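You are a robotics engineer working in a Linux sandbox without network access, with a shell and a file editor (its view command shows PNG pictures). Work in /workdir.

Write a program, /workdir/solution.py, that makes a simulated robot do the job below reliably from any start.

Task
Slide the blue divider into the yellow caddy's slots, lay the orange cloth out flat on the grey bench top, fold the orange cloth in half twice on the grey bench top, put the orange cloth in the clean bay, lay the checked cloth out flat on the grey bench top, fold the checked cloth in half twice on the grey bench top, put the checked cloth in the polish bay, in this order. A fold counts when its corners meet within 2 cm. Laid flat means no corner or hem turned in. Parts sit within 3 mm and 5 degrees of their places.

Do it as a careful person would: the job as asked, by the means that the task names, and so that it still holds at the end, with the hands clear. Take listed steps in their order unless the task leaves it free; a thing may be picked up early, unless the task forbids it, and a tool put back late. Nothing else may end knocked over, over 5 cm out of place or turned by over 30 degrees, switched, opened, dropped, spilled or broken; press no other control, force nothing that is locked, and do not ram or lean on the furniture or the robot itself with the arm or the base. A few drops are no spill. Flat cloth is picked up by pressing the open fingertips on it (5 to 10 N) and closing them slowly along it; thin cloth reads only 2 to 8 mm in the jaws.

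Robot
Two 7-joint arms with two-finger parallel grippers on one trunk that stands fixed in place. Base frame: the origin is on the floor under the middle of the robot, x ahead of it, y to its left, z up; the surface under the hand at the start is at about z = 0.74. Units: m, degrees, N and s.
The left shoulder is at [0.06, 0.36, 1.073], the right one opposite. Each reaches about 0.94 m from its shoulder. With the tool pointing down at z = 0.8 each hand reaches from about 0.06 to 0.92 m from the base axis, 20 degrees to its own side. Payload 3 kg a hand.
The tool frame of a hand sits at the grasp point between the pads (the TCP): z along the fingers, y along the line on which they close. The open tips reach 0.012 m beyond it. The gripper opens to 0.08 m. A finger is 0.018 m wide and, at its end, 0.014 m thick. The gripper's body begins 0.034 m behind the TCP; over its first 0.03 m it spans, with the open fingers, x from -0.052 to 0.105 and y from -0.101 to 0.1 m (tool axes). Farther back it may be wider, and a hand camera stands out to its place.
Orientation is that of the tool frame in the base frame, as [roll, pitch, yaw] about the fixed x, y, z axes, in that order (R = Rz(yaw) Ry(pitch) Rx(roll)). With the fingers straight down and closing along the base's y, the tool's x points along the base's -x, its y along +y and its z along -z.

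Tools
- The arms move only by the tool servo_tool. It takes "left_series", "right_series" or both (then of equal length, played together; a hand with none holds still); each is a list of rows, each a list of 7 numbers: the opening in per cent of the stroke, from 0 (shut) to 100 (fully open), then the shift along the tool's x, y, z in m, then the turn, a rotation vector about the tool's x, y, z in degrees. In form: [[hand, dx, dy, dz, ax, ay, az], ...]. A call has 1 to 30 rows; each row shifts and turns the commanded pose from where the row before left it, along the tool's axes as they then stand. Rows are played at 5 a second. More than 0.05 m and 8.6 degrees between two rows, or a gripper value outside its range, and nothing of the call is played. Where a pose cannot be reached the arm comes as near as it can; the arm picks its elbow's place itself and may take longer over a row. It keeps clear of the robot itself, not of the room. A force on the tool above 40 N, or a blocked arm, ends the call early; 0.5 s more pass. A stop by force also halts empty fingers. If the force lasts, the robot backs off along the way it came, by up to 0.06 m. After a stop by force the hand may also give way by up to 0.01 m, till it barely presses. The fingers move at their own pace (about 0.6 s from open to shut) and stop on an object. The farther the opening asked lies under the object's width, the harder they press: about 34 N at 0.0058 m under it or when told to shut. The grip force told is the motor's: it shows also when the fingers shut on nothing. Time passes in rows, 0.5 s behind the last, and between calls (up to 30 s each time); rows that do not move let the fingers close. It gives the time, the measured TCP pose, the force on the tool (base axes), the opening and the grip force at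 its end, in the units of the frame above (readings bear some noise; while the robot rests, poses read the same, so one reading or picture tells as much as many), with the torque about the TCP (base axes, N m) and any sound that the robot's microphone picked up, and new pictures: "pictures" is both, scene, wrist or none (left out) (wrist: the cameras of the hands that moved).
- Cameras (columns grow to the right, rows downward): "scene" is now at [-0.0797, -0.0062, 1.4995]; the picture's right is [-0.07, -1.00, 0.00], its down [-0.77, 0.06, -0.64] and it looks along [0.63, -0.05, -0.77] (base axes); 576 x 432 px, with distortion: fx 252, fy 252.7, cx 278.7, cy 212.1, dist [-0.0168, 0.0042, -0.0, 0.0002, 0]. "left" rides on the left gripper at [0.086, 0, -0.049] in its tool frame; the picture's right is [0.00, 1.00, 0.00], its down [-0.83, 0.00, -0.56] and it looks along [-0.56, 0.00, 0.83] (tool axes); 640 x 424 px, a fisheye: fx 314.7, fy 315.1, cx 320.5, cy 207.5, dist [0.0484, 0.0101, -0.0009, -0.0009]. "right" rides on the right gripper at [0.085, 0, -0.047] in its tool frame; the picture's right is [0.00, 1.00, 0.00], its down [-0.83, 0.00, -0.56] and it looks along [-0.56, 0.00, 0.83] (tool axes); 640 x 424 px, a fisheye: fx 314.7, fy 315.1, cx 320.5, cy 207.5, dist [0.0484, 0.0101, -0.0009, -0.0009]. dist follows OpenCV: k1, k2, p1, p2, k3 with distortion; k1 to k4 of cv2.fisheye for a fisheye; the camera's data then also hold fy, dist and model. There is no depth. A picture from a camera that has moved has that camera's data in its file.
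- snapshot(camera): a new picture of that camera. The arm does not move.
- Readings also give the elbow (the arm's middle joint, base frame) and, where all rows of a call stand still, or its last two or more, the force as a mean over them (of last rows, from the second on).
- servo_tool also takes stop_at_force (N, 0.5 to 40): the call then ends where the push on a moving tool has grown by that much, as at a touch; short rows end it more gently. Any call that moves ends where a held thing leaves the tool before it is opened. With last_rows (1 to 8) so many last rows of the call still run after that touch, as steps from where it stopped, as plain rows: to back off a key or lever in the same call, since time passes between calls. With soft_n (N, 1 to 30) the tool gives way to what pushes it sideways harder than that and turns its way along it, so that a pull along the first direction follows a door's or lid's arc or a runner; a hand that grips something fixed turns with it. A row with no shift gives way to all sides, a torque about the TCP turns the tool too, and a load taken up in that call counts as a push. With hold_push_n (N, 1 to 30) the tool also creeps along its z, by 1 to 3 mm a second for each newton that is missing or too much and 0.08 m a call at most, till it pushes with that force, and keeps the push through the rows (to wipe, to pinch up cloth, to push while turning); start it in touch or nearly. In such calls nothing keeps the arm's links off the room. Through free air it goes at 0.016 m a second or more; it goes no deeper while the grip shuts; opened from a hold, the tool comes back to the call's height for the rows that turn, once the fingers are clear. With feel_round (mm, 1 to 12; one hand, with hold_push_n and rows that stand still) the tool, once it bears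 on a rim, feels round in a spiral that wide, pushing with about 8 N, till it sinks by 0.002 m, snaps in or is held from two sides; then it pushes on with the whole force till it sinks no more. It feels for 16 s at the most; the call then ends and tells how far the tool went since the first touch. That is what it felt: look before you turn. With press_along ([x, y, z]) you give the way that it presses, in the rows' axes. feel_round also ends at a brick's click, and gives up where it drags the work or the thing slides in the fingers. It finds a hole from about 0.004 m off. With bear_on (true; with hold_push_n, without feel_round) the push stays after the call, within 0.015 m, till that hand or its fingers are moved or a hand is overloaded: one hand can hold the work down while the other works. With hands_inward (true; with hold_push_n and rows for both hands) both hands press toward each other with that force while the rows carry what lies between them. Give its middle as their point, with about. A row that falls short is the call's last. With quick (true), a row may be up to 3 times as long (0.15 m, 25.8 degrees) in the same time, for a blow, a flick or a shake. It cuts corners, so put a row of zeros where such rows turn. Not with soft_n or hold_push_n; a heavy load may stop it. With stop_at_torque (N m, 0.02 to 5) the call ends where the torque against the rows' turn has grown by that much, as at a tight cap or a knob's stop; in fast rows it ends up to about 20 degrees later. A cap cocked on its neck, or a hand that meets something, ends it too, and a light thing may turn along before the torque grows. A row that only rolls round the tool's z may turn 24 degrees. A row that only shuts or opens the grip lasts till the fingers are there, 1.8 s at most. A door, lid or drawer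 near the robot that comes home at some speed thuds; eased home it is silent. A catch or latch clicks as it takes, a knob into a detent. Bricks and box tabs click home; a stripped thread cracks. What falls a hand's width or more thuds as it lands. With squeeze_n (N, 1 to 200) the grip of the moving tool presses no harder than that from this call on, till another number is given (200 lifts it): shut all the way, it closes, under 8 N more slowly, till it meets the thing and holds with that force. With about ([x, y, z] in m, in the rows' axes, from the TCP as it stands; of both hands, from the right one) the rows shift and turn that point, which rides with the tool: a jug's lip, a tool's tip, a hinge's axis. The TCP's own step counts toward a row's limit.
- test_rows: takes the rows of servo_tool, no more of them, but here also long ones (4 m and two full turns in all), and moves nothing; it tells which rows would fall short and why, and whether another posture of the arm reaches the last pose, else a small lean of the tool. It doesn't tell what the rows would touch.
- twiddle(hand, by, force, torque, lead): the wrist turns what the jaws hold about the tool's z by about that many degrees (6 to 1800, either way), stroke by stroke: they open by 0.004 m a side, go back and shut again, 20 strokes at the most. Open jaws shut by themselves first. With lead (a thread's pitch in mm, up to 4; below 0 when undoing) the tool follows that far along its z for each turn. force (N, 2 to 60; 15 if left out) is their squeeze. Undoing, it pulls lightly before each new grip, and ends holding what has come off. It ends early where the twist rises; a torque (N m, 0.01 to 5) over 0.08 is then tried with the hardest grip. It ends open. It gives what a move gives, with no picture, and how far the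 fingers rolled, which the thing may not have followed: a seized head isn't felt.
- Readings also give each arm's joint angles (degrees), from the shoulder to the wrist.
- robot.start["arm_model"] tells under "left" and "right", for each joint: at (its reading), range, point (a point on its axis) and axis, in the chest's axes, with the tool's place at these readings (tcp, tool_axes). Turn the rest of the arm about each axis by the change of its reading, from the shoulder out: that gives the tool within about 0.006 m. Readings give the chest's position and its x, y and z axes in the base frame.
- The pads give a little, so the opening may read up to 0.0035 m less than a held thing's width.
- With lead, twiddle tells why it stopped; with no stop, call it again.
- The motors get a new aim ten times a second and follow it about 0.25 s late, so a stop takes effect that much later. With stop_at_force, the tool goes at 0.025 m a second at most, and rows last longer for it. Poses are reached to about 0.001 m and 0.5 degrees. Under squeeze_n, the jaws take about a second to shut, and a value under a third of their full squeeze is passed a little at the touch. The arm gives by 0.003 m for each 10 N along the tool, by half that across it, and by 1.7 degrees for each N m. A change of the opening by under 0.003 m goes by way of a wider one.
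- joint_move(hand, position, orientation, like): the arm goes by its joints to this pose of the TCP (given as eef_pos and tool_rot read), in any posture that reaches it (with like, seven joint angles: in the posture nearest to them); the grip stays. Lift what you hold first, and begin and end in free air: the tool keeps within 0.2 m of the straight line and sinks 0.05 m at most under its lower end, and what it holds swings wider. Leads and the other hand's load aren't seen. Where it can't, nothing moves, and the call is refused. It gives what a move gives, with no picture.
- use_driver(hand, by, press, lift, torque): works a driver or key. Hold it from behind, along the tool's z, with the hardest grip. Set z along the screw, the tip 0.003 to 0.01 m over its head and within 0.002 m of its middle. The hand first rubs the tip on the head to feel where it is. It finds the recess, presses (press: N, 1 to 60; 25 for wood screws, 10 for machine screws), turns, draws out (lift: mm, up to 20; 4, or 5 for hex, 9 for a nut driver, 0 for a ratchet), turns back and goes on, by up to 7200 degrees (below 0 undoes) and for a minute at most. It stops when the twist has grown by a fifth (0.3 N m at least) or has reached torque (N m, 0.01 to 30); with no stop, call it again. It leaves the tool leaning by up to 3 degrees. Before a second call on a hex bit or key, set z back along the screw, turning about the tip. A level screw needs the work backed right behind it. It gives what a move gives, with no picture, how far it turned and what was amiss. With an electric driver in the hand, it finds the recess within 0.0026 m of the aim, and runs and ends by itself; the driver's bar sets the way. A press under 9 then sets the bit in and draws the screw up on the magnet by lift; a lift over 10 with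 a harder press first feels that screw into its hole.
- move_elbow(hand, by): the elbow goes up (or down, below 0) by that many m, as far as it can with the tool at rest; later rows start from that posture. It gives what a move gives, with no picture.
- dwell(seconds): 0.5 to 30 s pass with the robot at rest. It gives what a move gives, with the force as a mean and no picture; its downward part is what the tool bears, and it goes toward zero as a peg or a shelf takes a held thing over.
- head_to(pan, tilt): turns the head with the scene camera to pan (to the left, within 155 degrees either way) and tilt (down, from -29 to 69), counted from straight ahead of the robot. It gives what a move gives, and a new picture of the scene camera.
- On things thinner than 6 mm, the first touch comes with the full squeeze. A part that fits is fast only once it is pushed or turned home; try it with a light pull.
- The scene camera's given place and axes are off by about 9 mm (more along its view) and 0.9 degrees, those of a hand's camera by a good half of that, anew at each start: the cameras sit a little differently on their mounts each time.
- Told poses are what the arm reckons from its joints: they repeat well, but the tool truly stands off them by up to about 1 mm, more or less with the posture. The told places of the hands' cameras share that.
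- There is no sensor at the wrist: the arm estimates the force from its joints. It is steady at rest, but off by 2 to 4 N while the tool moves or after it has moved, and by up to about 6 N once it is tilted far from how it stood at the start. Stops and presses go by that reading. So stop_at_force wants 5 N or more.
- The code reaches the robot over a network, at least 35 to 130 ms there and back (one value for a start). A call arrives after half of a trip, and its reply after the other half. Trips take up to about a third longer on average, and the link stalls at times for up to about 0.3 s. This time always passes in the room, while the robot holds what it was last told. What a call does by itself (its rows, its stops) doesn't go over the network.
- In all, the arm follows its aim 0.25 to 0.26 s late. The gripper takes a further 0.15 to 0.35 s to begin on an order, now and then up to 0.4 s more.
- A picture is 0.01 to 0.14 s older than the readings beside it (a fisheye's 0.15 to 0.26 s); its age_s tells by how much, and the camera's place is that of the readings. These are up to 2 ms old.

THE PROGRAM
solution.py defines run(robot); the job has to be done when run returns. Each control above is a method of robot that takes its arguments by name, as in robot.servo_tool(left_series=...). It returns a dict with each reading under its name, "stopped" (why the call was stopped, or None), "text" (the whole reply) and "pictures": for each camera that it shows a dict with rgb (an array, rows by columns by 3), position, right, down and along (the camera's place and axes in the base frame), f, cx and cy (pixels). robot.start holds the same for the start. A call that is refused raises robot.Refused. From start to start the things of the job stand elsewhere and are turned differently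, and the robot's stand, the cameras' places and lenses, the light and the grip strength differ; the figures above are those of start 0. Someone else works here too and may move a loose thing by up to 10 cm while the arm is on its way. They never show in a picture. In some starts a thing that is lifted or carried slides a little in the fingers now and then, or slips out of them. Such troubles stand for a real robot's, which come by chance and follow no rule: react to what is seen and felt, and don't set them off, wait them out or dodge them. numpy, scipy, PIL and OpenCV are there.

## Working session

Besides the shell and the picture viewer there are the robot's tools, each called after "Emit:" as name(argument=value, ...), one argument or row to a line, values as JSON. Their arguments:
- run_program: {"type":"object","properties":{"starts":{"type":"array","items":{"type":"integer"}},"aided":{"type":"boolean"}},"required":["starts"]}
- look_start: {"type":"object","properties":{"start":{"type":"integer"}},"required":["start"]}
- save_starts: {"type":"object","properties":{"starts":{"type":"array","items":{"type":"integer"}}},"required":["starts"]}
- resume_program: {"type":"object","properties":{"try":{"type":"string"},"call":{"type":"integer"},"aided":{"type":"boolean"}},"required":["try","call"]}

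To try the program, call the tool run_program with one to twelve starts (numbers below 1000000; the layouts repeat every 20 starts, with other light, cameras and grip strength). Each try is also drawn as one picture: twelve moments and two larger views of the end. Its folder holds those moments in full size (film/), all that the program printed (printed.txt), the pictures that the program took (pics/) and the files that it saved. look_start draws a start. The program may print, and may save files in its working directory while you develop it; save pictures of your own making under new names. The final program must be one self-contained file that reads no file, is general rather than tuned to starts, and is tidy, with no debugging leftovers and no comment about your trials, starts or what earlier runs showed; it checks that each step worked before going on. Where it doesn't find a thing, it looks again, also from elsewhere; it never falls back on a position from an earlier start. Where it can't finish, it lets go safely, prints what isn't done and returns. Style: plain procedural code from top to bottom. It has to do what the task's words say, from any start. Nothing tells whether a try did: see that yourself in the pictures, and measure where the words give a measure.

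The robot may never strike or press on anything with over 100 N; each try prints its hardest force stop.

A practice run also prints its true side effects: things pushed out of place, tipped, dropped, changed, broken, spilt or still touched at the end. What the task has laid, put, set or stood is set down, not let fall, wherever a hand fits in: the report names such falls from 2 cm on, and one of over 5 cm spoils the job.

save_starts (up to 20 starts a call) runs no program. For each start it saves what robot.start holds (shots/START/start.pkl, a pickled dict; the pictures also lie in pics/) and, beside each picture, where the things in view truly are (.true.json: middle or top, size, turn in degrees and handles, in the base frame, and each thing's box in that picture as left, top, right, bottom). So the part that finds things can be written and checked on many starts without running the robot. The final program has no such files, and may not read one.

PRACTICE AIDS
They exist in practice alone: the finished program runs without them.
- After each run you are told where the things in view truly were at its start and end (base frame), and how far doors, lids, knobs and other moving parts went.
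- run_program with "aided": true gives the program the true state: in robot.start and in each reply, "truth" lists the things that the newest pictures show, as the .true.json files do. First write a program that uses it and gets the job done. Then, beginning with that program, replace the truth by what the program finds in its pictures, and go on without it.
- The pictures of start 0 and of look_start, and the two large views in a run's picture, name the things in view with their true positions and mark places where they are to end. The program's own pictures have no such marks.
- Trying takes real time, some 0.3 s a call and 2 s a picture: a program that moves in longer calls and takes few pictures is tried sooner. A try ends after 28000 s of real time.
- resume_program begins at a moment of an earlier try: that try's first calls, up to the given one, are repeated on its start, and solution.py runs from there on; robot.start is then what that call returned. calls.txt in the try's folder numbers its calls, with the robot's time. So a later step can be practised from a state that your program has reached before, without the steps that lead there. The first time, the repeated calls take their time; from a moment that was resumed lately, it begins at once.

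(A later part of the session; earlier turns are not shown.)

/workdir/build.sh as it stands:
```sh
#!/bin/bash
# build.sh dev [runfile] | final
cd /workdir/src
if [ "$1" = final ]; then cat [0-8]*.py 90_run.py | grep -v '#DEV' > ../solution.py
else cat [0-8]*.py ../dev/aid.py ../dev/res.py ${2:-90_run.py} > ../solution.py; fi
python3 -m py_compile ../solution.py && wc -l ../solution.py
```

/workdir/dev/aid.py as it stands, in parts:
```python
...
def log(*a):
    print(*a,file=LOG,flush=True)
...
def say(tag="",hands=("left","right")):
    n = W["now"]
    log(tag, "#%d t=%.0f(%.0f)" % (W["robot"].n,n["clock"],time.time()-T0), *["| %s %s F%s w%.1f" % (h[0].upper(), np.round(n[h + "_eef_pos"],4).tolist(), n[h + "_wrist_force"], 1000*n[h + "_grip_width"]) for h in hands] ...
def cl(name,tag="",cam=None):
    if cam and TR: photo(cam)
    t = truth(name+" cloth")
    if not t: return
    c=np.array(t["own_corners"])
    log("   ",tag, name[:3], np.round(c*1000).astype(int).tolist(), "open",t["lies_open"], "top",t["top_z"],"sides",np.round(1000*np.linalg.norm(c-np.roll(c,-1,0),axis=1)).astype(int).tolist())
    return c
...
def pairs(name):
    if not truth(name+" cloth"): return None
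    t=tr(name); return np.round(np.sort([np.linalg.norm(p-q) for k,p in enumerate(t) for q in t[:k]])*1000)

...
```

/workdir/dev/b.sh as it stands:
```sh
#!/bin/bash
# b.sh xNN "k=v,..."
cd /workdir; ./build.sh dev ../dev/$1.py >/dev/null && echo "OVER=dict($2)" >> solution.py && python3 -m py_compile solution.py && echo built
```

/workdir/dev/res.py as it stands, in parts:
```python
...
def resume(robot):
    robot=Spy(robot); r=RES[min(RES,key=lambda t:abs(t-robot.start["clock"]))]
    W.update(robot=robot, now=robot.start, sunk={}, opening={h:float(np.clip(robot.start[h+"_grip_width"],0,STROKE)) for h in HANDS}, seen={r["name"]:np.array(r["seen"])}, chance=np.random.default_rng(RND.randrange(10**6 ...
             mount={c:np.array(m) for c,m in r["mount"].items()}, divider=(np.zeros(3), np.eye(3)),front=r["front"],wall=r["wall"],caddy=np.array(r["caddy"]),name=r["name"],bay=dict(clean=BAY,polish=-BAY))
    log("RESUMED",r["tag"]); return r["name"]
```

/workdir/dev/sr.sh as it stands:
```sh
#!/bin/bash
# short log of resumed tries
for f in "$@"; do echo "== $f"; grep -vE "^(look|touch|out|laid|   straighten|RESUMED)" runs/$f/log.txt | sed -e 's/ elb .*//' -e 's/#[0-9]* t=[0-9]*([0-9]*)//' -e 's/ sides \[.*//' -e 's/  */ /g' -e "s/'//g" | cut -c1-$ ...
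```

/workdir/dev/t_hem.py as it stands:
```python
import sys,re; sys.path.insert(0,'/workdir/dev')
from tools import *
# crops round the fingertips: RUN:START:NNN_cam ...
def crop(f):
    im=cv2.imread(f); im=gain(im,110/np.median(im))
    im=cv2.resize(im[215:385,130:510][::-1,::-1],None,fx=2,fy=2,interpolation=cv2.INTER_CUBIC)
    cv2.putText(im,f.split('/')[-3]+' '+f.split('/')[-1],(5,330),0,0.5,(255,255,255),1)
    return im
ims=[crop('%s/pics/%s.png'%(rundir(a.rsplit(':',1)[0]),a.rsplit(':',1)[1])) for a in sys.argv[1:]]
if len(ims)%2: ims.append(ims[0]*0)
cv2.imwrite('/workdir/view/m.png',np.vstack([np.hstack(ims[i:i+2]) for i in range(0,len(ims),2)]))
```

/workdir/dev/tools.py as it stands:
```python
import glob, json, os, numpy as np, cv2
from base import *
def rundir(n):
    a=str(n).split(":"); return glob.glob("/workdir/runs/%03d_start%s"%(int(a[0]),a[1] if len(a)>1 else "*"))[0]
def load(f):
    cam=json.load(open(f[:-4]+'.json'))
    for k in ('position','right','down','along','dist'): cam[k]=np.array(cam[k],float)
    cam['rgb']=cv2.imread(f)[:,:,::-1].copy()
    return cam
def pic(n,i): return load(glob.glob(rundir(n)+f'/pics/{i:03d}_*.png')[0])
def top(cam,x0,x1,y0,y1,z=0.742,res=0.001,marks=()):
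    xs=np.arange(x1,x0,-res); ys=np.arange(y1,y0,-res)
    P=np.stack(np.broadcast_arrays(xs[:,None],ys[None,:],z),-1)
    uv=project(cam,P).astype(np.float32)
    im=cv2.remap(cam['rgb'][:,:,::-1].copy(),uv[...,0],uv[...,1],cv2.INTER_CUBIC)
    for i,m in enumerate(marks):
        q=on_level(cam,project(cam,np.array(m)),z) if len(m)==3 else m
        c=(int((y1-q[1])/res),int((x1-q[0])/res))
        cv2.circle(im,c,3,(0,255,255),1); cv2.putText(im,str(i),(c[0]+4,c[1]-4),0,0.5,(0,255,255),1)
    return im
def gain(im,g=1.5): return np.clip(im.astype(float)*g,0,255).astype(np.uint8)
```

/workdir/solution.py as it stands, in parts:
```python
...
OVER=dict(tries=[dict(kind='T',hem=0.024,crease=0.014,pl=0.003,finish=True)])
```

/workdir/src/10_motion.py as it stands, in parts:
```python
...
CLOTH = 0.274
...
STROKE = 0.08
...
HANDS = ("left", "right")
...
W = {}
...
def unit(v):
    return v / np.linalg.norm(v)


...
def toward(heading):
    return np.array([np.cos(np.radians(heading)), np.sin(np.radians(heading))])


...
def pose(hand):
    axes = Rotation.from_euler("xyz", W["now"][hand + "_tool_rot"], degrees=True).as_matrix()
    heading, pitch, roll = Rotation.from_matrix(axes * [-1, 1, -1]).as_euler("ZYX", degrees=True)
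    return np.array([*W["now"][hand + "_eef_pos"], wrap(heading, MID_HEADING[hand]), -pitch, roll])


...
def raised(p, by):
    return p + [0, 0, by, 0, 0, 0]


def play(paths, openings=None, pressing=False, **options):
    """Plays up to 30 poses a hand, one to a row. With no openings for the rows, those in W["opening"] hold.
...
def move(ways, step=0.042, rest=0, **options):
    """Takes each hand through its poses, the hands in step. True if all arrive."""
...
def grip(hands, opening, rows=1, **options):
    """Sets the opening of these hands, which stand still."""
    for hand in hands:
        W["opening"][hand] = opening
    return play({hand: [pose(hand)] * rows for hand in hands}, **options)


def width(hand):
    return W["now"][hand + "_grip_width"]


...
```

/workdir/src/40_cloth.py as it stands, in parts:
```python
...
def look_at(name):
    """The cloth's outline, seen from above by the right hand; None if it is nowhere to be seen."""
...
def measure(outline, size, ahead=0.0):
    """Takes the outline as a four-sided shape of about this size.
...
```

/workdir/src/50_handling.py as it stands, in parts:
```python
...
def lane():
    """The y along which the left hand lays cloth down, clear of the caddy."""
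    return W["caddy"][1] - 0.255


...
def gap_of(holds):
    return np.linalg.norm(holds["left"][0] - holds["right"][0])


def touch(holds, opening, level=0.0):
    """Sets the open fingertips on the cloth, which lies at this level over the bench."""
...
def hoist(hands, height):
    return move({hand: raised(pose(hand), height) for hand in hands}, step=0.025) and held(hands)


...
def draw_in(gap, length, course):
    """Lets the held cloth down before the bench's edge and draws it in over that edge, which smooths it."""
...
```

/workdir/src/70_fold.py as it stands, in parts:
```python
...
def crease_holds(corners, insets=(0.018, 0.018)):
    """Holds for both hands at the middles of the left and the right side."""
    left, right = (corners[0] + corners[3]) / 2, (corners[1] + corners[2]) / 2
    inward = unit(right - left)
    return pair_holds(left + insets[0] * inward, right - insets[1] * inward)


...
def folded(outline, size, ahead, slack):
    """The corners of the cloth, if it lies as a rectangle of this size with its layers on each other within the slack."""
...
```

View /workdir/view/m.png

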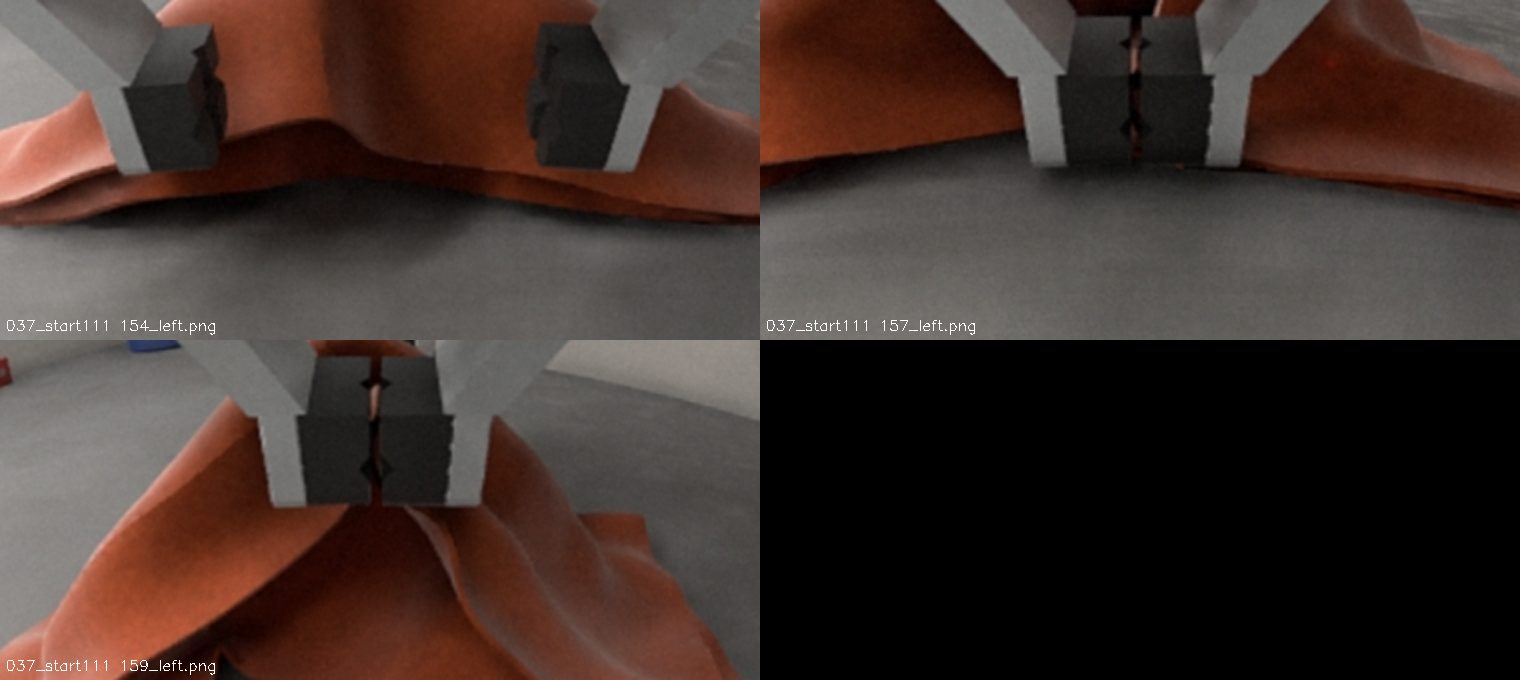

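```bash
cd /workdir
cat > dev/x23.py <<'EOF'
def stroke(start, gap, press, stride=0.005):
    gaps=[gap,*np.linspace(gap,0,int(gap/stride)+2),0,0]
    for h in start: W["opening"][h]=gap
    return play({h:[raised(start[h],-press[h]-0.0002*(i%2)) for i in range(len(gaps))] for h in start}, gaps, True, squeeze_n=30)
def attempt(name,hem=0.02,crease=0.014,pl=0.004,pr=0.005,op=0.044,lift=0.04,op2=0.036,p2=0.003,inw=0.005,finish=True):
    corners=np.array(OVER["corners"]) if "corners" in OVER else measure(look_at(name),np.array([CLOTH,CLOTH/2]),35)[0]
    log("TRY",OVER,np.round(corners,4).tolist())
    holds=crease_holds(corners,(hem,crease)); gap=gap_of(holds); heading=holds["left"][1]
    touch(holds,op); start={h:pose(h) for h in HANDS}
    stroke(start,op,dict(left=pl,right=pr)); say("RESULT"); cl(name,"gathered","left")
    for k in range(3):
        move({h:raised(start[h],lift) for h in HANDS},step=0.015,rest=1)
        say("LIFTED"); cl(name,"lifted","left"); log("PAIRS",pairs(name)[:2])
        if 0.003<width("left")<0.0055 or k==2: break
        grip(["left"],op2); cl(name,"open","left")
        if k==0: start["left"][:2]+=inw*toward(heading); gap-=inw
        move({"left":[raised(start["left"],0.01),start["left"]]},step=0.01,rest=1); cl(name,"down","left")
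        stroke({"left":start["left"]},op2,dict(left=p2)); say("AGAIN"); cl(name,"gathered","left")
    if finish and 0.003<width("left")<0.0055:
        end=max(W["front"]+0.17,0.45); hoist(HANDS,0.10); say("hoisted")
        W["seen"][name]=np.array([end-0.05,lane()-gap/2])
        draw_in(gap,CLOTH/2,[(end-0.06,lane(),0.03),(end,lane(),0.018)])
        folded(look_at(name),np.full(2,CLOTH/2),0,[0.008,0.014])
def run(robot):
    name=resume(robot); W["opening"].update(left=STROKE,right=STROKE)
    attempt(name,**OVER.get("a",{}))
EOF
dev/b.sh x23 "a=dict()"
```

```text
built
```

Emit:
resume_program(
  try="035_start111",
  call=115,
  aided=true,
)

```text
start 111: the program ran to its end; ended at 276 s after 23 calls; force stops 0; side effects: none; picture: runs/038_start111/film.png
truly, at the start (base frame, m): blue divider middle [0.551, 0.437, 0.78], turned -94.0 degrees; orange cloth middle [0.512, -0.271, 0.758], its own corners [[0.489, -0.289, 0.741], [0.45, -0.206, 0.741], [0.538, -0.183, 0.741], [0.585, -0.351, 0.741]], 30% lying open; grey bench top top [0.745, 0.295, 0.74], turned 90.0 degrees; clean bay top [0.67, 0.25, 0.744], turned -180.0 degrees; checked cloth middle [0.738, -0.255, 0.757], its own corners [[0.794, -0.303, 0.744], [0.783, -0.192, 0.743], [0.73, -0.143, 0.744], [0.703, -0.316, 0.745]], 27% lying open; polish bay top [0.48, 0.25, 0.744], turned -180.0 degrees; yellow wiper caddy middle [0.575, 0.25, 0.767], turned -180.0 degrees; divider rest middle [0.551, 0.437, 0.751], turned -94.0 degrees
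truly, at the end (base frame, m): blue divider middle [0.574, 0.249, 0.778], turned -180.0 degrees; orange cloth middle [0.476, -0.039, 0.746], its own corners [[0.426, 0.036, 0.743], [0.436, 0.024, 0.741], [0.421, 0.032, 0.742], [0.413, 0.028, 0.742]], 26% lying open; clean bay top [0.67, 0.25, 0.744], turned -180.0 degrees; checked cloth middle [0.77, -0.423, 0.758], its own corners [[0.725, -0.461, 0.742], [0.77, -0.379, 0.749], [0.819, -0.42, 0.741], [0.715, -0.387, 0.741]], 19% lying open; polish bay top [0.48, 0.25, 0.744], turned -180.0 degrees; yellow wiper caddy middle [0.575, 0.25, 0.767], turned -180.0 degrees; divider rest middle [0.551, 0.437, 0.751], turned -94.0 degrees
```

```bash
cd /workdir; dev/sr.sh 038_start111; python3 dev/t_hem.py $(ls runs/038_start111/pics | grep left.png | sed 's/.png//;s/^/38:111:/')
```

```text
== 038_start111
 seen ora [[369, -163, 743], [595, -3, 743], [597, -2, 741], [370, -162, 741]] open 0.52 top 0.75
TRY {a: {}} [[0.5946, -0.0028], [0.6687, -0.1099], [0.4485, -0.2688], [0.3661, -0.1595]]
RESULT | L [0.4939, -0.0981, 0.7569] F[0.8, -0.2, 12.2] w2.2 | R [0.5526, -0.1781, 0.7555] F[-0.6, -0.1, 12.8] w3.7
 gathered ora [[385, -152, 743], [580, -14, 744], [590, -11, 741], [382, -161, 741]] open 0.47 top 0.758
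LIFTED | L [0.4917, -0.0961, 0.7938] F[0.7, -0.8, 0.2] w2.2 | R [0.5493, -0.1785, 0.7944] F[0.3, -0.2, -0.8] w3.7
 lifted ora [[390, -150, 743], [577, -22, 743], [588, -20, 741], [386, -158, 741]] open 0.43 top 0.796
PAIRS [ 9. 11.]
 open ora [[391, -149, 743], [576, -23, 743], [587, -21, 741], [388, -158, 741]] open 0.43 top 0.796
 down ora [[391, -148, 743], [576, -23, 743], [587, -21, 741], [388, -157, 741]] open 0.43 top 0.796
AGAIN | L [0.4964, -0.1014, 0.7574] F[0.1, 1.6, 7.1] w4.0 | R [0.5494, -0.1785, 0.7947] F[1.6, -0.2, -0.8] w3.7
 gathered ora [[402, -133, 743], [559, -28, 743], [570, -24, 741], [397, -144, 741]] open 0.4 top 0.796
LIFTED | L [0.4956, -0.1009, 0.7965] F[-0.8, -0.7, -0.2] w4.0 | R [0.5515, -0.1786, 0.7957] F[-1.9, -0.1, 0.2] w3.7
 lifted ora [[406, -120, 745], [544, -30, 742], [556, -24, 741], [402, -130, 741]] open 0.35 top 0.815
PAIRS [11. 13.]
hoisted | L [0.4948, -0.1002, 0.8962] F[0.4, 0.4, -0.2] w4.0 | R [0.5505, -0.1785, 0.8957] F[0.7, 0.9, -0.2] w3.7
 seen ora [[426, 36, 743], [436, 24, 741], [421, 32, 742], [413, 28, 742]] open 0.26 top 0.771
FOLDED False blunt 14 stray 5 quad [133. 132. 131. 152.] PAIRS [ 6. 9. 15. 16. 17. 23.]
```

View /workdir/view/m.png

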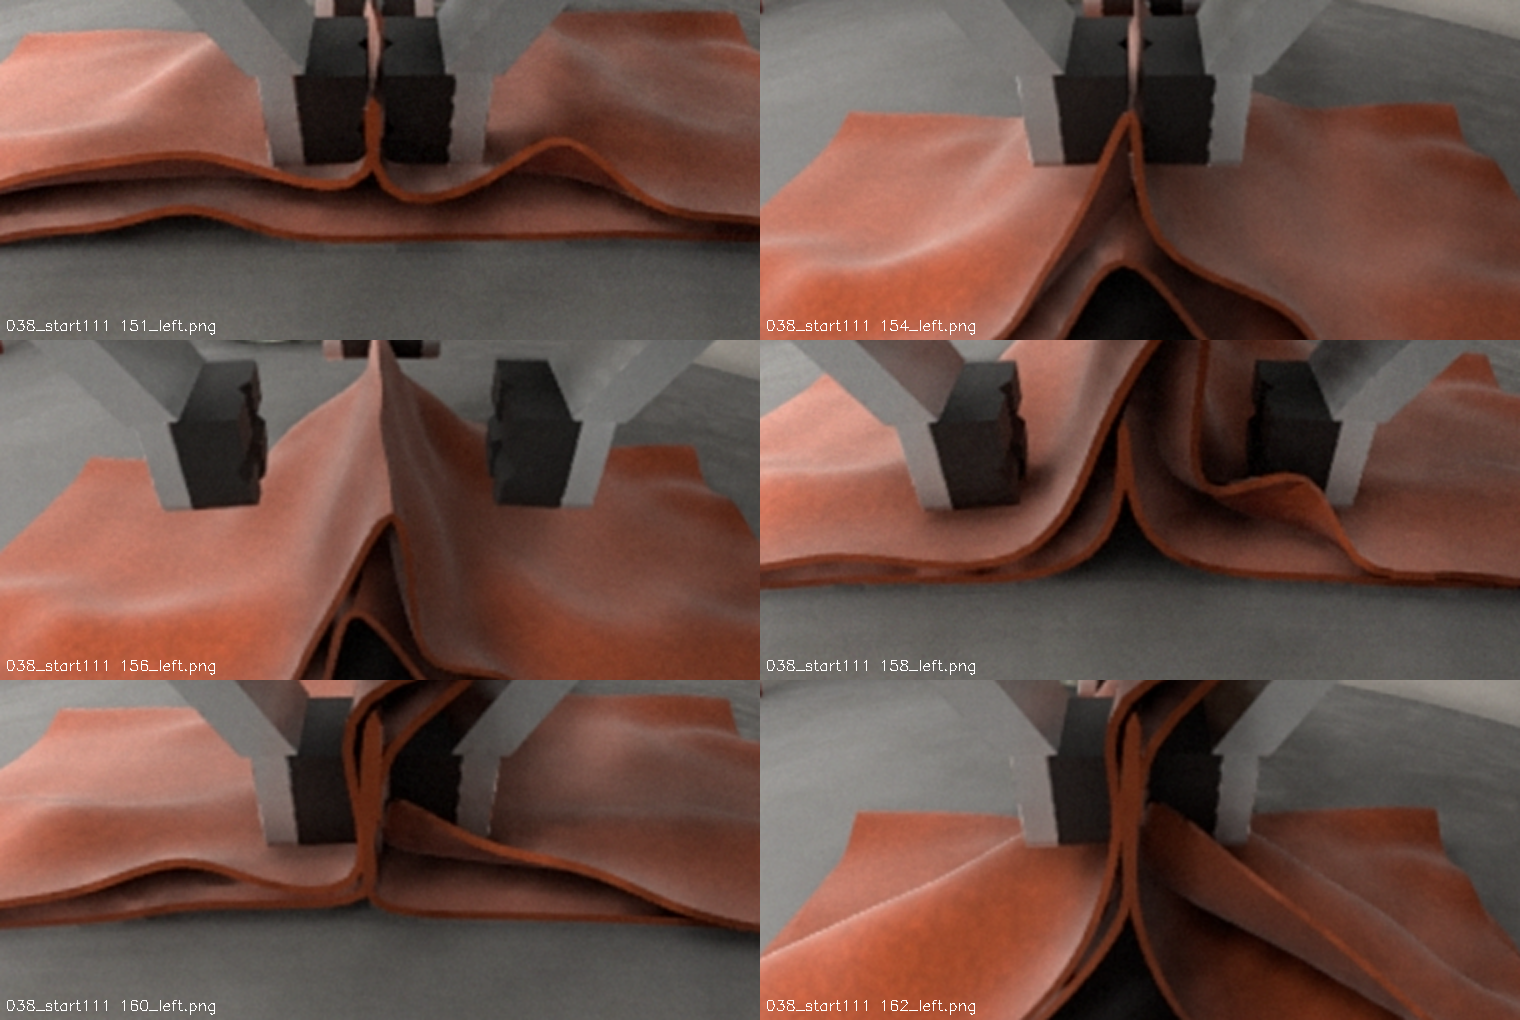

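```bash
cd /workdir; N=150 dev/sr.sh 028_start0 029_start0 | head -70; tail -60 runs/028_start0/solution.py | cut -c1-220
```

```text
== 028_start0
VARIANT {groups: [[(0.046, 0.005), (0.042, 0.005), (0.05, 0.005)], [(0.056, 0.004, 0.038, 0.024, 0.002), (0.056, 0.004, 0.036, 0.02, 0.002), (0.046, 0
 seen ora [[324, -162, 743], [548, -5, 745], [550, -7, 741], [322, -163, 741]] open 0.52 top 0.749
FOLDED [0.27 0.14] corners [6. 3. 2. 6.] sides 4 quad [132. 273. 137. 280.] PAIRS [ 3. 5. 274. 274. 276. 276.]
RESULT [0.046, 0.005, None, None, None] | L [0.4493, -0.1018, 0.7563] F[2.5, -2.1, 13.0] w3.8 | R [0.5063, -0.1812, 0.7557] F[0.7, 0.5, 14.7] w3.8
 gathered ora [[340, -154, 743], [533, -16, 745], [536, -18, 741], [338, -155, 741]] open 0.45 top 0.758
 SHORT [[0.001, 0.003, 0.012, 0.0, 0.6, 0.0], [0.005, 0.001, 0.011, 0.1, 0.4, 0.2]] stops so far: 2, the hardest at 40 N
 STOP call 11 stopped in row 8 (left hand): the held thing left the tool; the commanded pose is now the measured one
RESULT [0.042, 0.005, None, None, None] | L [0.4481, -0.1032, 0.7565] F[0.8, -0.7, 12.8] w4.3 | R [0.5061, -0.1819, 0.7557] F[-0.8, -0.7, 16.1] w3.5
 gathered ora [[338, -153, 743], [532, -15, 745], [535, -17, 741], [335, -154, 741]] open 0.46 top 0.757
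 SHORT [[0.003, 0.001, 0.011, 0.1, 0.5, 0.2], [0.004, 0.001, 0.011, 0.0, 0.4, 0.6]] stops so far: 2, the hardest at 40 N
RESULT [0.05, 0.005, None, None, None] | L [0.4488, -0.1021, 0.7564] F[2.3, 0.7, 13.2] w8.9 | R [0.5056, -0.1817, 0.7562] F[-1.7, -1.4, 14.1] w6.5
 gathered ora [[340, -156, 743], [519, -17, 745], [530, -17, 741], [337, -157, 741]] open 0.45 top 0.76
 SHORT [[0.003, 0.002, 0.012, 0.3, 0.5, 0.5], [0.006, 0.002, 0.012, 0.1, 0.3, 0.1]] stops so far: 2, the hardest at 40 N
 seen ora [[323, -167, 743], [537, -6, 746], [545, -7, 741], [320, -166, 741]] open 0.51 top 0.752
FOLDED [0.27 0.14] corners [8. 3. 7. 6.] sides 5 quad [133. 266. 137. 279.] PAIRS [ 4. 9. 268. 270. 274. 276.]
RESULT [0.056, 0.004, 0.038, 0.024, 0.002] | L [0.4445, -0.1028, 0.7567] F[2.3, 0.2, 9.9] w4.1 | R [0.5022, -0.1798, 0.7556] F[-1.9, -0.1, 11.1] w3.2
 gathered ora [[334, -157, 743], [510, -19, 742], [530, -17, 741], [332, -156, 741]] open 0.45 top 0.76
 SHORT [[0.002, 0.003, 0.009, 0.0, 0.3, 0.2], [0.003, 0.001, 0.007, 0.3, 0.3, 0.1]] stops so far: 2, the hardest at 40 N
RESULT [0.056, 0.004, 0.036, 0.02, 0.002] | L [0.444, -0.1026, 0.7569] F[0.5, 0.4, 9.7] w6.7 | R [0.5023, -0.1801, 0.7559] F[0.2, -0.1, 10.5] w3.5
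 gathered ora [[333, -164, 743], [512, -15, 746], [528, -14, 741], [330, -162, 741]] open 0.45 top 0.761
 SHORT [[0.001, 0.002, 0.008, 0.0, 0.6, 0.1], [0.001, 0.0, 0.008, 0.0, 0.1, 0.3]] stops so far: 2, the hardest at 40 N
RESULT [0.046, 0.003, None, None, None] | L [0.4434, -0.1023, 0.7564] F[-0.5, -0.4, 10.3] w10.8 | R [0.504, -0.18, 0.7559] F[0.9, 2.6, 10.5] w3.5
 gathered ora [[337, -164, 743], [508, -14, 746], [523, -13, 741], [334, -162, 741]] open 0.45 top 0.759
 SHORT [[0.001, 0.002, 0.008, 0.0, 0.5, 0.0], [0.002, 0.001, 0.007, 0.3, 0.4, 0.5]] stops so far: 2, the hardest at 40 N
 seen ora [[322, -173, 743], [523, -3, 746], [537, -3, 741], [320, -172, 741]] open 0.51 top 0.754
FOLDED [0.27 0.14] corners [10. 5. 6. 7.] sides 4 quad [133. 268. 137. 278.] PAIRS [ 3. 15. 263. 264. 274. 275.]
== 029_start0
VARIANT {}
 seen ora [[324, -162, 743], [548, -5, 745], [550, -7, 741], [322, -163, 741]] open 0.52 top 0.749
FOLDED [0.27 0.14] corners [6. 3. 2. 5.] sides 4 quad [132. 274. 136. 279.] PAIRS [ 3. 5. 274. 274. 276. 276.]
[[0.5515, -0.0071], [0.6262, -0.1162], [0.4008, -0.272], [0.3197, -0.1629]]
pinch | L [0.4496, -0.1021, 0.7565] F[2.4, 0.8, 13.4] w3.8 | R [0.5063, -0.181, 0.7558] F[-0.1, -0.1, 17.1] w3.5
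 gathered ora [[340, -156, 743], [532, -16, 745], [535, -18, 741], [337, -157, 741]] open 0.45 top 0.758
hoisted | L [0.4489, -0.1015, 0.8915] F[1.3, -1.1, 0.3] w3.8 | R [0.5048, -0.1817, 0.8907] F[-0.3, 0.4, -1.9] w3.5
 hang ora [[205, 20, 684], [217, 8, 673], [209, 9, 671], [208, 12, 669]] open 0.07 top 0.809
 seen ora [[335, 14, 746], [340, 12, 741], [336, 9, 743], [331, 13, 745]] open 0.26 top 0.755
FOLDED [0.14 0.14] corners [2. 4. 3. 3.] sides 3 quad [135. 139. 139. 137.] PAIRS [ 4. 5. 6. 7. 7. 10.]
    say("look%02d"%SHOT[0],[])
    cl(name,"seen")
    x0,y0=W["front"]-0.03,W["wall"]
    v,_=top_view(W["picture"],(x0,x0+0.56),(y0,y0+0.72),BENCH+0.003,0.0015)
    v=np.clip(balanced(v)*130,0,255).astype(np.uint8)[:,:,::-1].copy()
    px=lambda p:(int((p[1]-y0)/0.0015),int((p[0]-x0)/0.0015))
    if outline is not None:
        for p in outline[::3]: cv2.circle(v,px(p),0,(255,255,0),-1)
    t=truth(name+" cloth")
    if t:
        for p in t["own_corners"]: cv2.circle(v,px(p),3,(0,255,255),1)
    cv2.imwrite("top%02d.png"%SHOT[0],v[::-1,::-1])
    pickle.dump(dict(name=name,outline=outline,truth=t,call=W["robot"].n,W={k:W[k] for k in ("front","wall","caddy","mount","picture")}),open("top%02d.pkl"%SHOT[0],"wb"))
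def tr(name=None):
    return np.array(truth((name or W["name"])+" cloth")["own_corners"])
def off_true(points):
    if not truth(W["name"]+" cloth"): return None
    return np.round(1000*np.linalg.norm(tr()[None,:,:2]-np.array(points)[:,None],axis=2).min(1))
def pairs(name):
    if not truth(name+" cloth"): return None
    t=tr(name); return np.round(np.sort([np.linalg.norm(p-q) for k,p in enumerate(t) for q in t[:k]])*1000)
RES={215.1: {'name': 'orange', 'front': 0.245432334628511, 'wall': -0.5441576026775741, 'caddy': [0.475432334628511, 0.24984239732242597, 0.04736947284740736], 'mount': {'scene': [0.0, 0.0, 0.0, 0.0, 0.0, 0.0], 'left': [

import random,os
RND=random.Random(os.urandom(8))
def resume(robot):
    robot=Spy(robot); r=RES[min(RES,key=lambda t:abs(t-robot.start["clock"]))]
    W.update(robot=robot, now=robot.start, opening={h:float(np.clip(robot.start[h+"_grip_width"],0,STROKE)) for h in HANDS}, seen={r["name"]:np.array(r["seen"])}, chance=np.random.default_rng(RND.randrange(10**6)),
             mount={c:np.array(m) for c,m in r["mount"].items()}, divider=(np.zeros(3), np.eye(3)),front=r["front"],wall=r["wall"],caddy=np.array(r["caddy"]),name=r["name"],bay=dict(clean=BAY,polish=-BAY))
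    log("RESUMED",r["tag"]); return r["name"]
V = dict(pics=True, stride=0.005,hem_in=0.02,crease_in=0.016)
def stroke(start, gaps, presses):
    for _ in range(3):
        if not play({h:[raised(start[h],-p-0.0002*(i%2)) for i,p in enumerate(presses)] for h in start}, gaps, squeeze_n=30): break
        g=max(width(h) for h in start); keep=[i for i,x in enumerate(gaps) if x<g] or [len(gaps)-1]
        gaps=[gaps[i] for i in keep]+[gaps[-1]]; presses=[presses[i] for i in keep]+[presses[-1]]
def ramp(a,b): return list(np.linspace(a,b,int(abs(a-b)/V["stride"])+2))
def attempt(name,holds,op,press,mid=None,op2=None,press2=None):
    touch(holds,op); start={h:pose(h) for h in holds}
    if mid is None:
        g=[op]+ramp(op,0)+[0,0]; stroke(start,g,[press]*len(g)); total=op
    else:
        g=[op]+ramp(op,mid); stroke(start,g,[press]*len(g))
        g=[mid,mid,op2,op2,op2]; stroke(start,g,[-0.004,-0.008,-0.008,-0.0085,-0.003])
        photo("left")
        g=[op2]+ramp(op2,0)+[0,0]; stroke(start,g,[press2]*len(g)); total=op-mid+op2
    say("RESULT %s"%[op,press,mid,op2,press2]); photo("left"); cl(name,"gathered")
    g=list(np.linspace(0.008,total+0.002,9))+[total+0.002]
    play({h:[raised(start[h],-press-0.0002*(i%2)) for i in range(len(g))] for h in start}, g)
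    move({h:raised(start[h],0.02) for h in start},step=0.01)
def run(robot):
    name=resume(robot); W["opening"].update(left=STROKE,right=STROKE)
    V.update(OVER); log("VARIANT",OVER)
    for group in V["groups"]:
        corners=folded(name, np.array([0.274, 0.137]), 35)
        if corners is None: return
        holds=crease_holds(corners,(V["hem_in"],V["crease_in"]))
        for a in group: attempt(name,holds,*a)
    folded(name, np.array([0.274, 0.137]), 35)
OVER=dict(groups=[[(0.046,0.005),(0.042,0.005),(0.05,0.005)],[(0.056,0.004,0.038,0.024,0.002),(0.056,0.004,0.036,0.02,0.002),(0.046,0.003)]])
```

```bash
cd /workdir; cat > dev/x24.py <<'EOF'
def stroke(start, gap, press, stride=0.005, dither=0.0002):
    gaps=[gap,*np.linspace(gap,0,int(gap/stride)+2),0,0]
    for h in start: W["opening"][h]=gap
    return play({h:[raised(start[h],-press[h]-dither*(i%2)) for i in range(len(gaps))] for h in start}, gaps, True, squeeze_n=30)
def attempt(name,hem=0.02,crease=0.014,pl=0.005,pr=0.005,op=0.044,tent=0,opl=None,finish=False,stride=0.005,lean=None,dither=0.0002,along=0):
    corners=np.array([[0.5946, -0.0028], [0.6687, -0.1099], [0.4485, -0.2688], [0.3661, -0.1595]])
    log("TRY",OVER)
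    corners=corners+along*unit(corners[0]-corners[3])
    holds=crease_holds(corners,(hem,crease)); gap=gap_of(holds); heading=holds["left"][1]
    if lean: holds={h:(holds[h][0],holds[h][1],l) for h,l in zip(HANDS,lean)}
    touch(holds,op); start={h:pose(h) for h in HANDS}; cl(name,"touch","left")
    if tent:
        move({"left":raised(start["left"],0.015)})
        stroke({"right":start["right"]},op,dict(right=pr))
        move({"right":raised(start["right"],tent)},step=0.015); cl(name,"tent","left")
        move({"left":start["left"]},step=0.01,rest=1)
        stroke({"left":start["left"]},opl or op,dict(left=pl),stride,dither)
    else: stroke(start,op,dict(left=pl,right=pr),stride,dither)
    say("RESULT"); cl(name,"gathered","left")
    move({h:raised(start[h],0.05) for h in HANDS},step=0.025,rest=1)
    say("LIFTED"); cl(name,"lifted","left"); log("PAIRS",pairs(name)[:2])
    if finish and 0.003<width("left")<0.0055:
        end=max(W["front"]+0.17,0.45); hoist(HANDS,0.09); say("hoisted")
        W["seen"][name]=np.array([end-0.05,lane()-gap/2])
        draw_in(gap,CLOTH/2,[(end-0.06,lane(),0.03),(end,lane(),0.018)])
        folded(look_at(name),np.full(2,CLOTH/2),0,[0.008,0.014])
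def run(robot):
    name=resume(robot); W["opening"].update(left=STROKE,right=STROKE)
    attempt(name,**OVER)
EOF
dev/b.sh x24 "hem=0.008"
```

```text
built
```

Emit:
resume_program(
  try="035_start111",
  call=115,
  aided=true,
)

```text
start 111: the program ran to its end; ended at 254 s after 7 calls; force stops 0; side effects: wiper orange is still touched; picture: runs/039_start111/film.png
truly, at the start (base frame, m): blue divider middle [0.551, 0.437, 0.78], turned -94.0 degrees; orange cloth middle [0.512, -0.271, 0.758], its own corners [[0.489, -0.289, 0.741], [0.45, -0.206, 0.741], [0.538, -0.183, 0.741], [0.585, -0.351, 0.741]], 30% lying open; grey bench top top [0.745, 0.295, 0.74], turned 90.0 degrees; clean bay top [0.67, 0.25, 0.744], turned -180.0 degrees; checked cloth middle [0.738, -0.255, 0.757], its own corners [[0.794, -0.303, 0.744], [0.783, -0.192, 0.743], [0.73, -0.143, 0.744], [0.703, -0.316, 0.745]], 27% lying open; polish bay top [0.48, 0.25, 0.744], turned -180.0 degrees; yellow wiper caddy middle [0.575, 0.25, 0.767], turned -180.0 degrees; divider rest middle [0.551, 0.437, 0.751], turned -94.0 degrees
truly, at the end (base frame, m): blue divider middle [0.574, 0.249, 0.778], turned -180.0 degrees; orange cloth middle [0.519, -0.137, 0.758], its own corners [[0.395, -0.146, 0.743], [0.568, -0.026, 0.742], [0.581, -0.024, 0.741], [0.393, -0.152, 0.741]], 41% lying open; grey bench top top [0.745, 0.295, 0.74], turned 90.0 degrees; clean bay top [0.67, 0.25, 0.744], turned -180.0 degrees; checked cloth middle [0.77, -0.423, 0.758], its own corners [[0.725, -0.461, 0.742], [0.77, -0.379, 0.749], [0.819, -0.42, 0.741], [0.715, -0.387, 0.741]], 19% lying open; polish bay top [0.48, 0.25, 0.744], turned -180.0 degrees; yellow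 wiper caddy middle [0.575, 0.25, 0.767], turned -180.0 degrees
```

```bash
cd /workdir; dev/b.sh x24 "hem=0.022,tent=0.02"
```

```text
built
```

Emit:
resume_program(
  try="035_start111",
  call=115,
  aided=true,
)

```text
start 111: the program ran to its end; ended at 261 s after 12 calls; force stops 0; side effects: wiper orange is still touched; picture: runs/040_start111/film.png
truly, at the start (base frame, m): blue divider middle [0.551, 0.437, 0.78], turned -94.0 degrees; orange cloth middle [0.512, -0.271, 0.758], its own corners [[0.489, -0.289, 0.741], [0.45, -0.206, 0.741], [0.538, -0.183, 0.741], [0.585, -0.351, 0.741]], 30% lying open; grey bench top top [0.745, 0.295, 0.74], turned 90.0 degrees; clean bay top [0.67, 0.25, 0.744], turned -180.0 degrees; checked cloth middle [0.738, -0.255, 0.757], its own corners [[0.794, -0.303, 0.744], [0.783, -0.192, 0.743], [0.73, -0.143, 0.744], [0.703, -0.316, 0.745]], 27% lying open; polish bay top [0.48, 0.25, 0.744], turned -180.0 degrees; yellow wiper caddy middle [0.575, 0.25, 0.767], turned -180.0 degrees; divider rest middle [0.551, 0.437, 0.751], turned -94.0 degrees
truly, at the end (base frame, m): blue divider middle [0.574, 0.249, 0.778], turned -180.0 degrees; orange cloth middle [0.519, -0.137, 0.759], its own corners [[0.396, -0.148, 0.743], [0.555, -0.026, 0.741], [0.574, -0.024, 0.741], [0.398, -0.147, 0.741]], 39% lying open; grey bench top top [0.745, 0.295, 0.74], turned 90.0 degrees; clean bay top [0.67, 0.25, 0.744], turned -180.0 degrees; checked cloth middle [0.77, -0.423, 0.758], its own corners [[0.725, -0.461, 0.742], [0.77, -0.379, 0.749], [0.819, -0.42, 0.741], [0.715, -0.387, 0.741]], 19% lying open; polish bay top [0.48, 0.25, 0.744], turned -180.0 degrees; yellow wiper caddy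 middle [0.575, 0.25, 0.767], turned -180.0 degrees
```

```bash
cd /workdir; dev/sr.sh 039_start111 040_start111; python3 dev/t_hem.py $(for r in 39 40; do ls runs/0${r}_start111/pics | grep left.png | tail -3 | sed "s/.png//;s/^/$r:111:/"; done)
```

```text
== 039_start111
TRY {hem: 0.008}
 touch ora [[369, -163, 743], [594, -3, 743], [597, -2, 741], [371, -162, 741]] open 0.52 top 0.75
RESULT | L [0.4861, -0.0888, 0.7571] F[-1.3, 2.2, 13.6] w2.2 | R [0.5523, -0.1772, 0.755] F[-0.9, -0.8, 13.5] w3.7
 gathered ora [[385, -155, 743], [578, -13, 743], [591, -11, 741], [383, -161, 741]] open 0.47 top 0.759
LIFTED | L [0.4845, -0.0874, 0.8056] F[-0.6, 0.4, 0.9] w2.2 | R [0.5488, -0.1789, 0.8045] F[-0.2, -0.5, -0.3] w3.7
 lifted ora [[395, -146, 743], [568, -26, 743], [581, -24, 741], [393, -152, 741]] open 0.41 top 0.807
PAIRS [ 7. 13.]
== 040_start111
TRY {hem: 0.022, tent: 0.02}
 touch ora [[369, -163, 743], [594, -3, 743], [597, -2, 741], [371, -162, 741]] open 0.52 top 0.75
 tent ora [[380, -174, 743], [600, -21, 743], [603, -21, 741], [381, -173, 741]] open 0.47 top 0.776
RESULT | L [0.4942, -0.1, 0.7571] F[-2.4, 0.4, 10.9] w10.3 | R [0.5484, -0.1788, 0.7749] F[-0.2, 0.9, 1.0] w3.5
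 gathered ora [[387, -155, 743], [576, -22, 743], [586, -21, 741], [388, -154, 741]] open 0.43 top 0.776
LIFTED | L [0.4935, -0.097, 0.8079] F[0.4, 0.2, 0.1] w10.1 | R [0.5511, -0.1778, 0.8056] F[0.3, 0.8, 0.5] w3.5
 lifted ora [[396, -148, 743], [555, -26, 741], [574, -24, 741], [398, -147, 741]] open 0.39 top 0.812
PAIRS [ 3. 19.]
```

View /workdir/view/m.png

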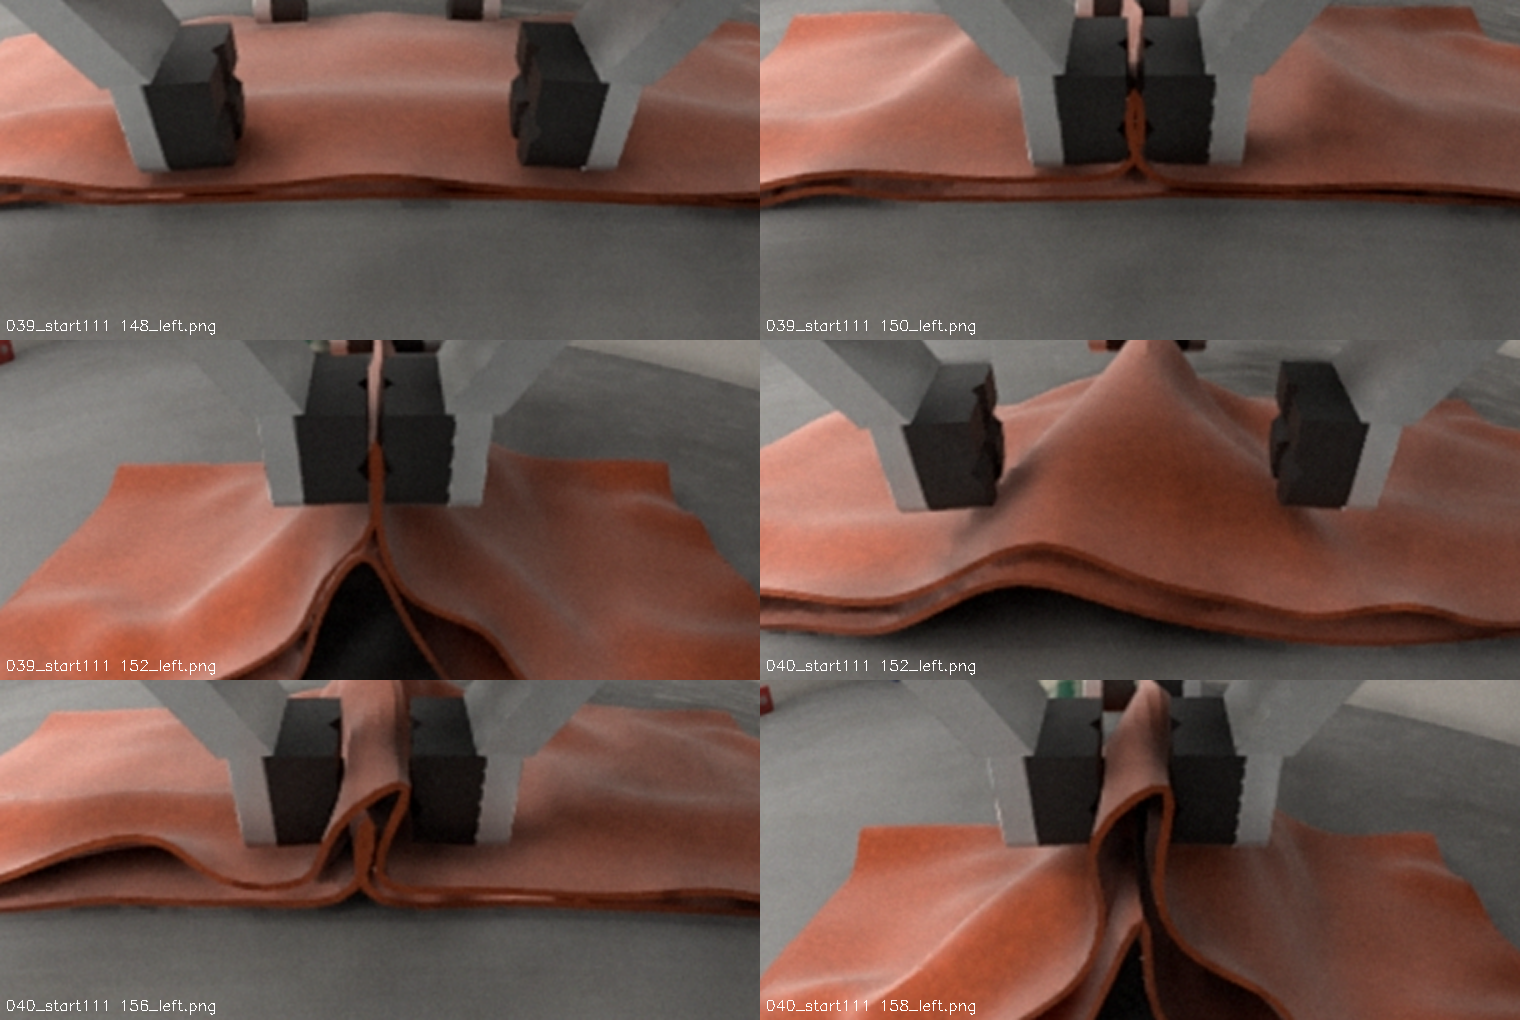

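```bash
cd /workdir
python3 - <<'EOF'
s=open('/workdir/dev/x24.py').read()
s=s.replace("along=0):","along=0,drag=0,up=0.0,recede=0.0):")
s=s.replace('''        move({"right":raised(start["right"],tent)},step=0.015); cl(name,"tent","left")
''','''        move({"right":raised(start["right"],tent)},step=0.015)
        if drag:
            shift=np.array([*(drag*toward(heading)),0,0,0,0]); start={h:start[h]+shift for h in HANDS}
            start["left"][:2]+=recede*toward(heading); gap-=recede
            move({"right":raised(start["right"],tent),"left":raised(start["left"],0.035)},step=0.015,rest=1)
        cl(name,"tent","left"); start["left"][2]+=up; W["opening"]["left"]=opl or op
''')
s=s.replace('''        move({"left":start["left"]},step=0.01,rest=1)
''','''        move({"left":start["left"]},step=0.01,rest=1); cl(name,"down","left")
''')
open('/workdir/dev/x24.py','w').write(s)
EOF
dev/b.sh x24 "hem=0.022,tent=0.02,opl=0.034"
```

```text
built
```

Emit:
resume_program(
  try="035_start111",
  call=115,
  aided=true,
)

```text
start 111: the program ran to its end; ended at 260 s after 13 calls; force stops 0; side effects: wiper orange is still touched; picture: runs/041_start111/film.png
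truly, at the start (base frame, m): blue divider middle [0.551, 0.437, 0.78], turned -94.0 degrees; orange cloth middle [0.512, -0.271, 0.758], its own corners [[0.489, -0.289, 0.741], [0.45, -0.206, 0.741], [0.538, -0.183, 0.741], [0.585, -0.351, 0.741]], 30% lying open; grey bench top top [0.745, 0.295, 0.74], turned 90.0 degrees; clean bay top [0.67, 0.25, 0.744], turned -180.0 degrees; checked cloth middle [0.738, -0.255, 0.757], its own corners [[0.794, -0.303, 0.744], [0.783, -0.192, 0.743], [0.73, -0.143, 0.744], [0.703, -0.316, 0.745]], 27% lying open; polish bay top [0.48, 0.25, 0.744], turned -180.0 degrees; yellow wiper caddy middle [0.575, 0.25, 0.767], turned -180.0 degrees; divider rest middle [0.551, 0.437, 0.751], turned -94.0 degrees
truly, at the end (base frame, m): blue divider middle [0.574, 0.249, 0.778], turned -180.0 degrees; orange cloth middle [0.52, -0.138, 0.759], its own corners [[0.395, -0.149, 0.743], [0.566, -0.028, 0.743], [0.575, -0.025, 0.741], [0.395, -0.155, 0.741]], 39% lying open; grey bench top top [0.745, 0.295, 0.74], turned 90.0 degrees; clean bay top [0.67, 0.25, 0.744], turned -180.0 degrees; checked cloth middle [0.77, -0.423, 0.758], its own corners [[0.725, -0.461, 0.742], [0.77, -0.379, 0.749], [0.819, -0.42, 0.741], [0.715, -0.387, 0.741]], 19% lying open; polish bay top [0.48, 0.25, 0.744], turned -180.0 degrees; yellow wiper caddy middle [0.575, 0.25, 0.767], turned -180.0 degrees
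```

```bash
cd /workdir; dev/b.sh x24 "hem=0.02,tent=0.035,opl=0.04,drag=0.06,recede=0.008,pl=0.002"
```

```text
built
```

Emit:
resume_program(
  try="035_start111",
  call=115,
  aided=true,
)

```text
start 111: the program ran to its end; ended at 258 s after 14 calls; force stops 0; side effects: wiper orange is still touched; picture: runs/042_start111/film.png
truly, at the start (base frame, m): blue divider middle [0.551, 0.437, 0.78], turned -94.0 degrees; orange cloth middle [0.512, -0.271, 0.758], its own corners [[0.489, -0.289, 0.741], [0.45, -0.206, 0.741], [0.538, -0.183, 0.741], [0.585, -0.351, 0.741]], 30% lying open; grey bench top top [0.745, 0.295, 0.74], turned 90.0 degrees; clean bay top [0.67, 0.25, 0.744], turned -180.0 degrees; checked cloth middle [0.738, -0.255, 0.757], its own corners [[0.794, -0.303, 0.744], [0.783, -0.192, 0.743], [0.73, -0.143, 0.744], [0.703, -0.316, 0.745]], 27% lying open; polish bay top [0.48, 0.25, 0.744], turned -180.0 degrees; yellow wiper caddy middle [0.575, 0.25, 0.767], turned -180.0 degrees; divider rest middle [0.551, 0.437, 0.751], turned -94.0 degrees
truly, at the end (base frame, m): blue divider middle [0.574, 0.249, 0.778], turned -180.0 degrees; orange cloth middle [0.543, -0.172, 0.752], its own corners [[0.422, -0.174, 0.743], [0.576, -0.063, 0.744], [0.588, -0.052, 0.741], [0.417, -0.175, 0.741]], 41% lying open; checked cloth middle [0.77, -0.423, 0.758], its own corners [[0.725, -0.461, 0.742], [0.77, -0.379, 0.749], [0.819, -0.42, 0.741], [0.715, -0.387, 0.741]], 19% lying open; polish bay top [0.48, 0.25, 0.744], turned -180.0 degrees; yellow wiper caddy middle [0.575, 0.25, 0.767], turned -180.0 degrees
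```

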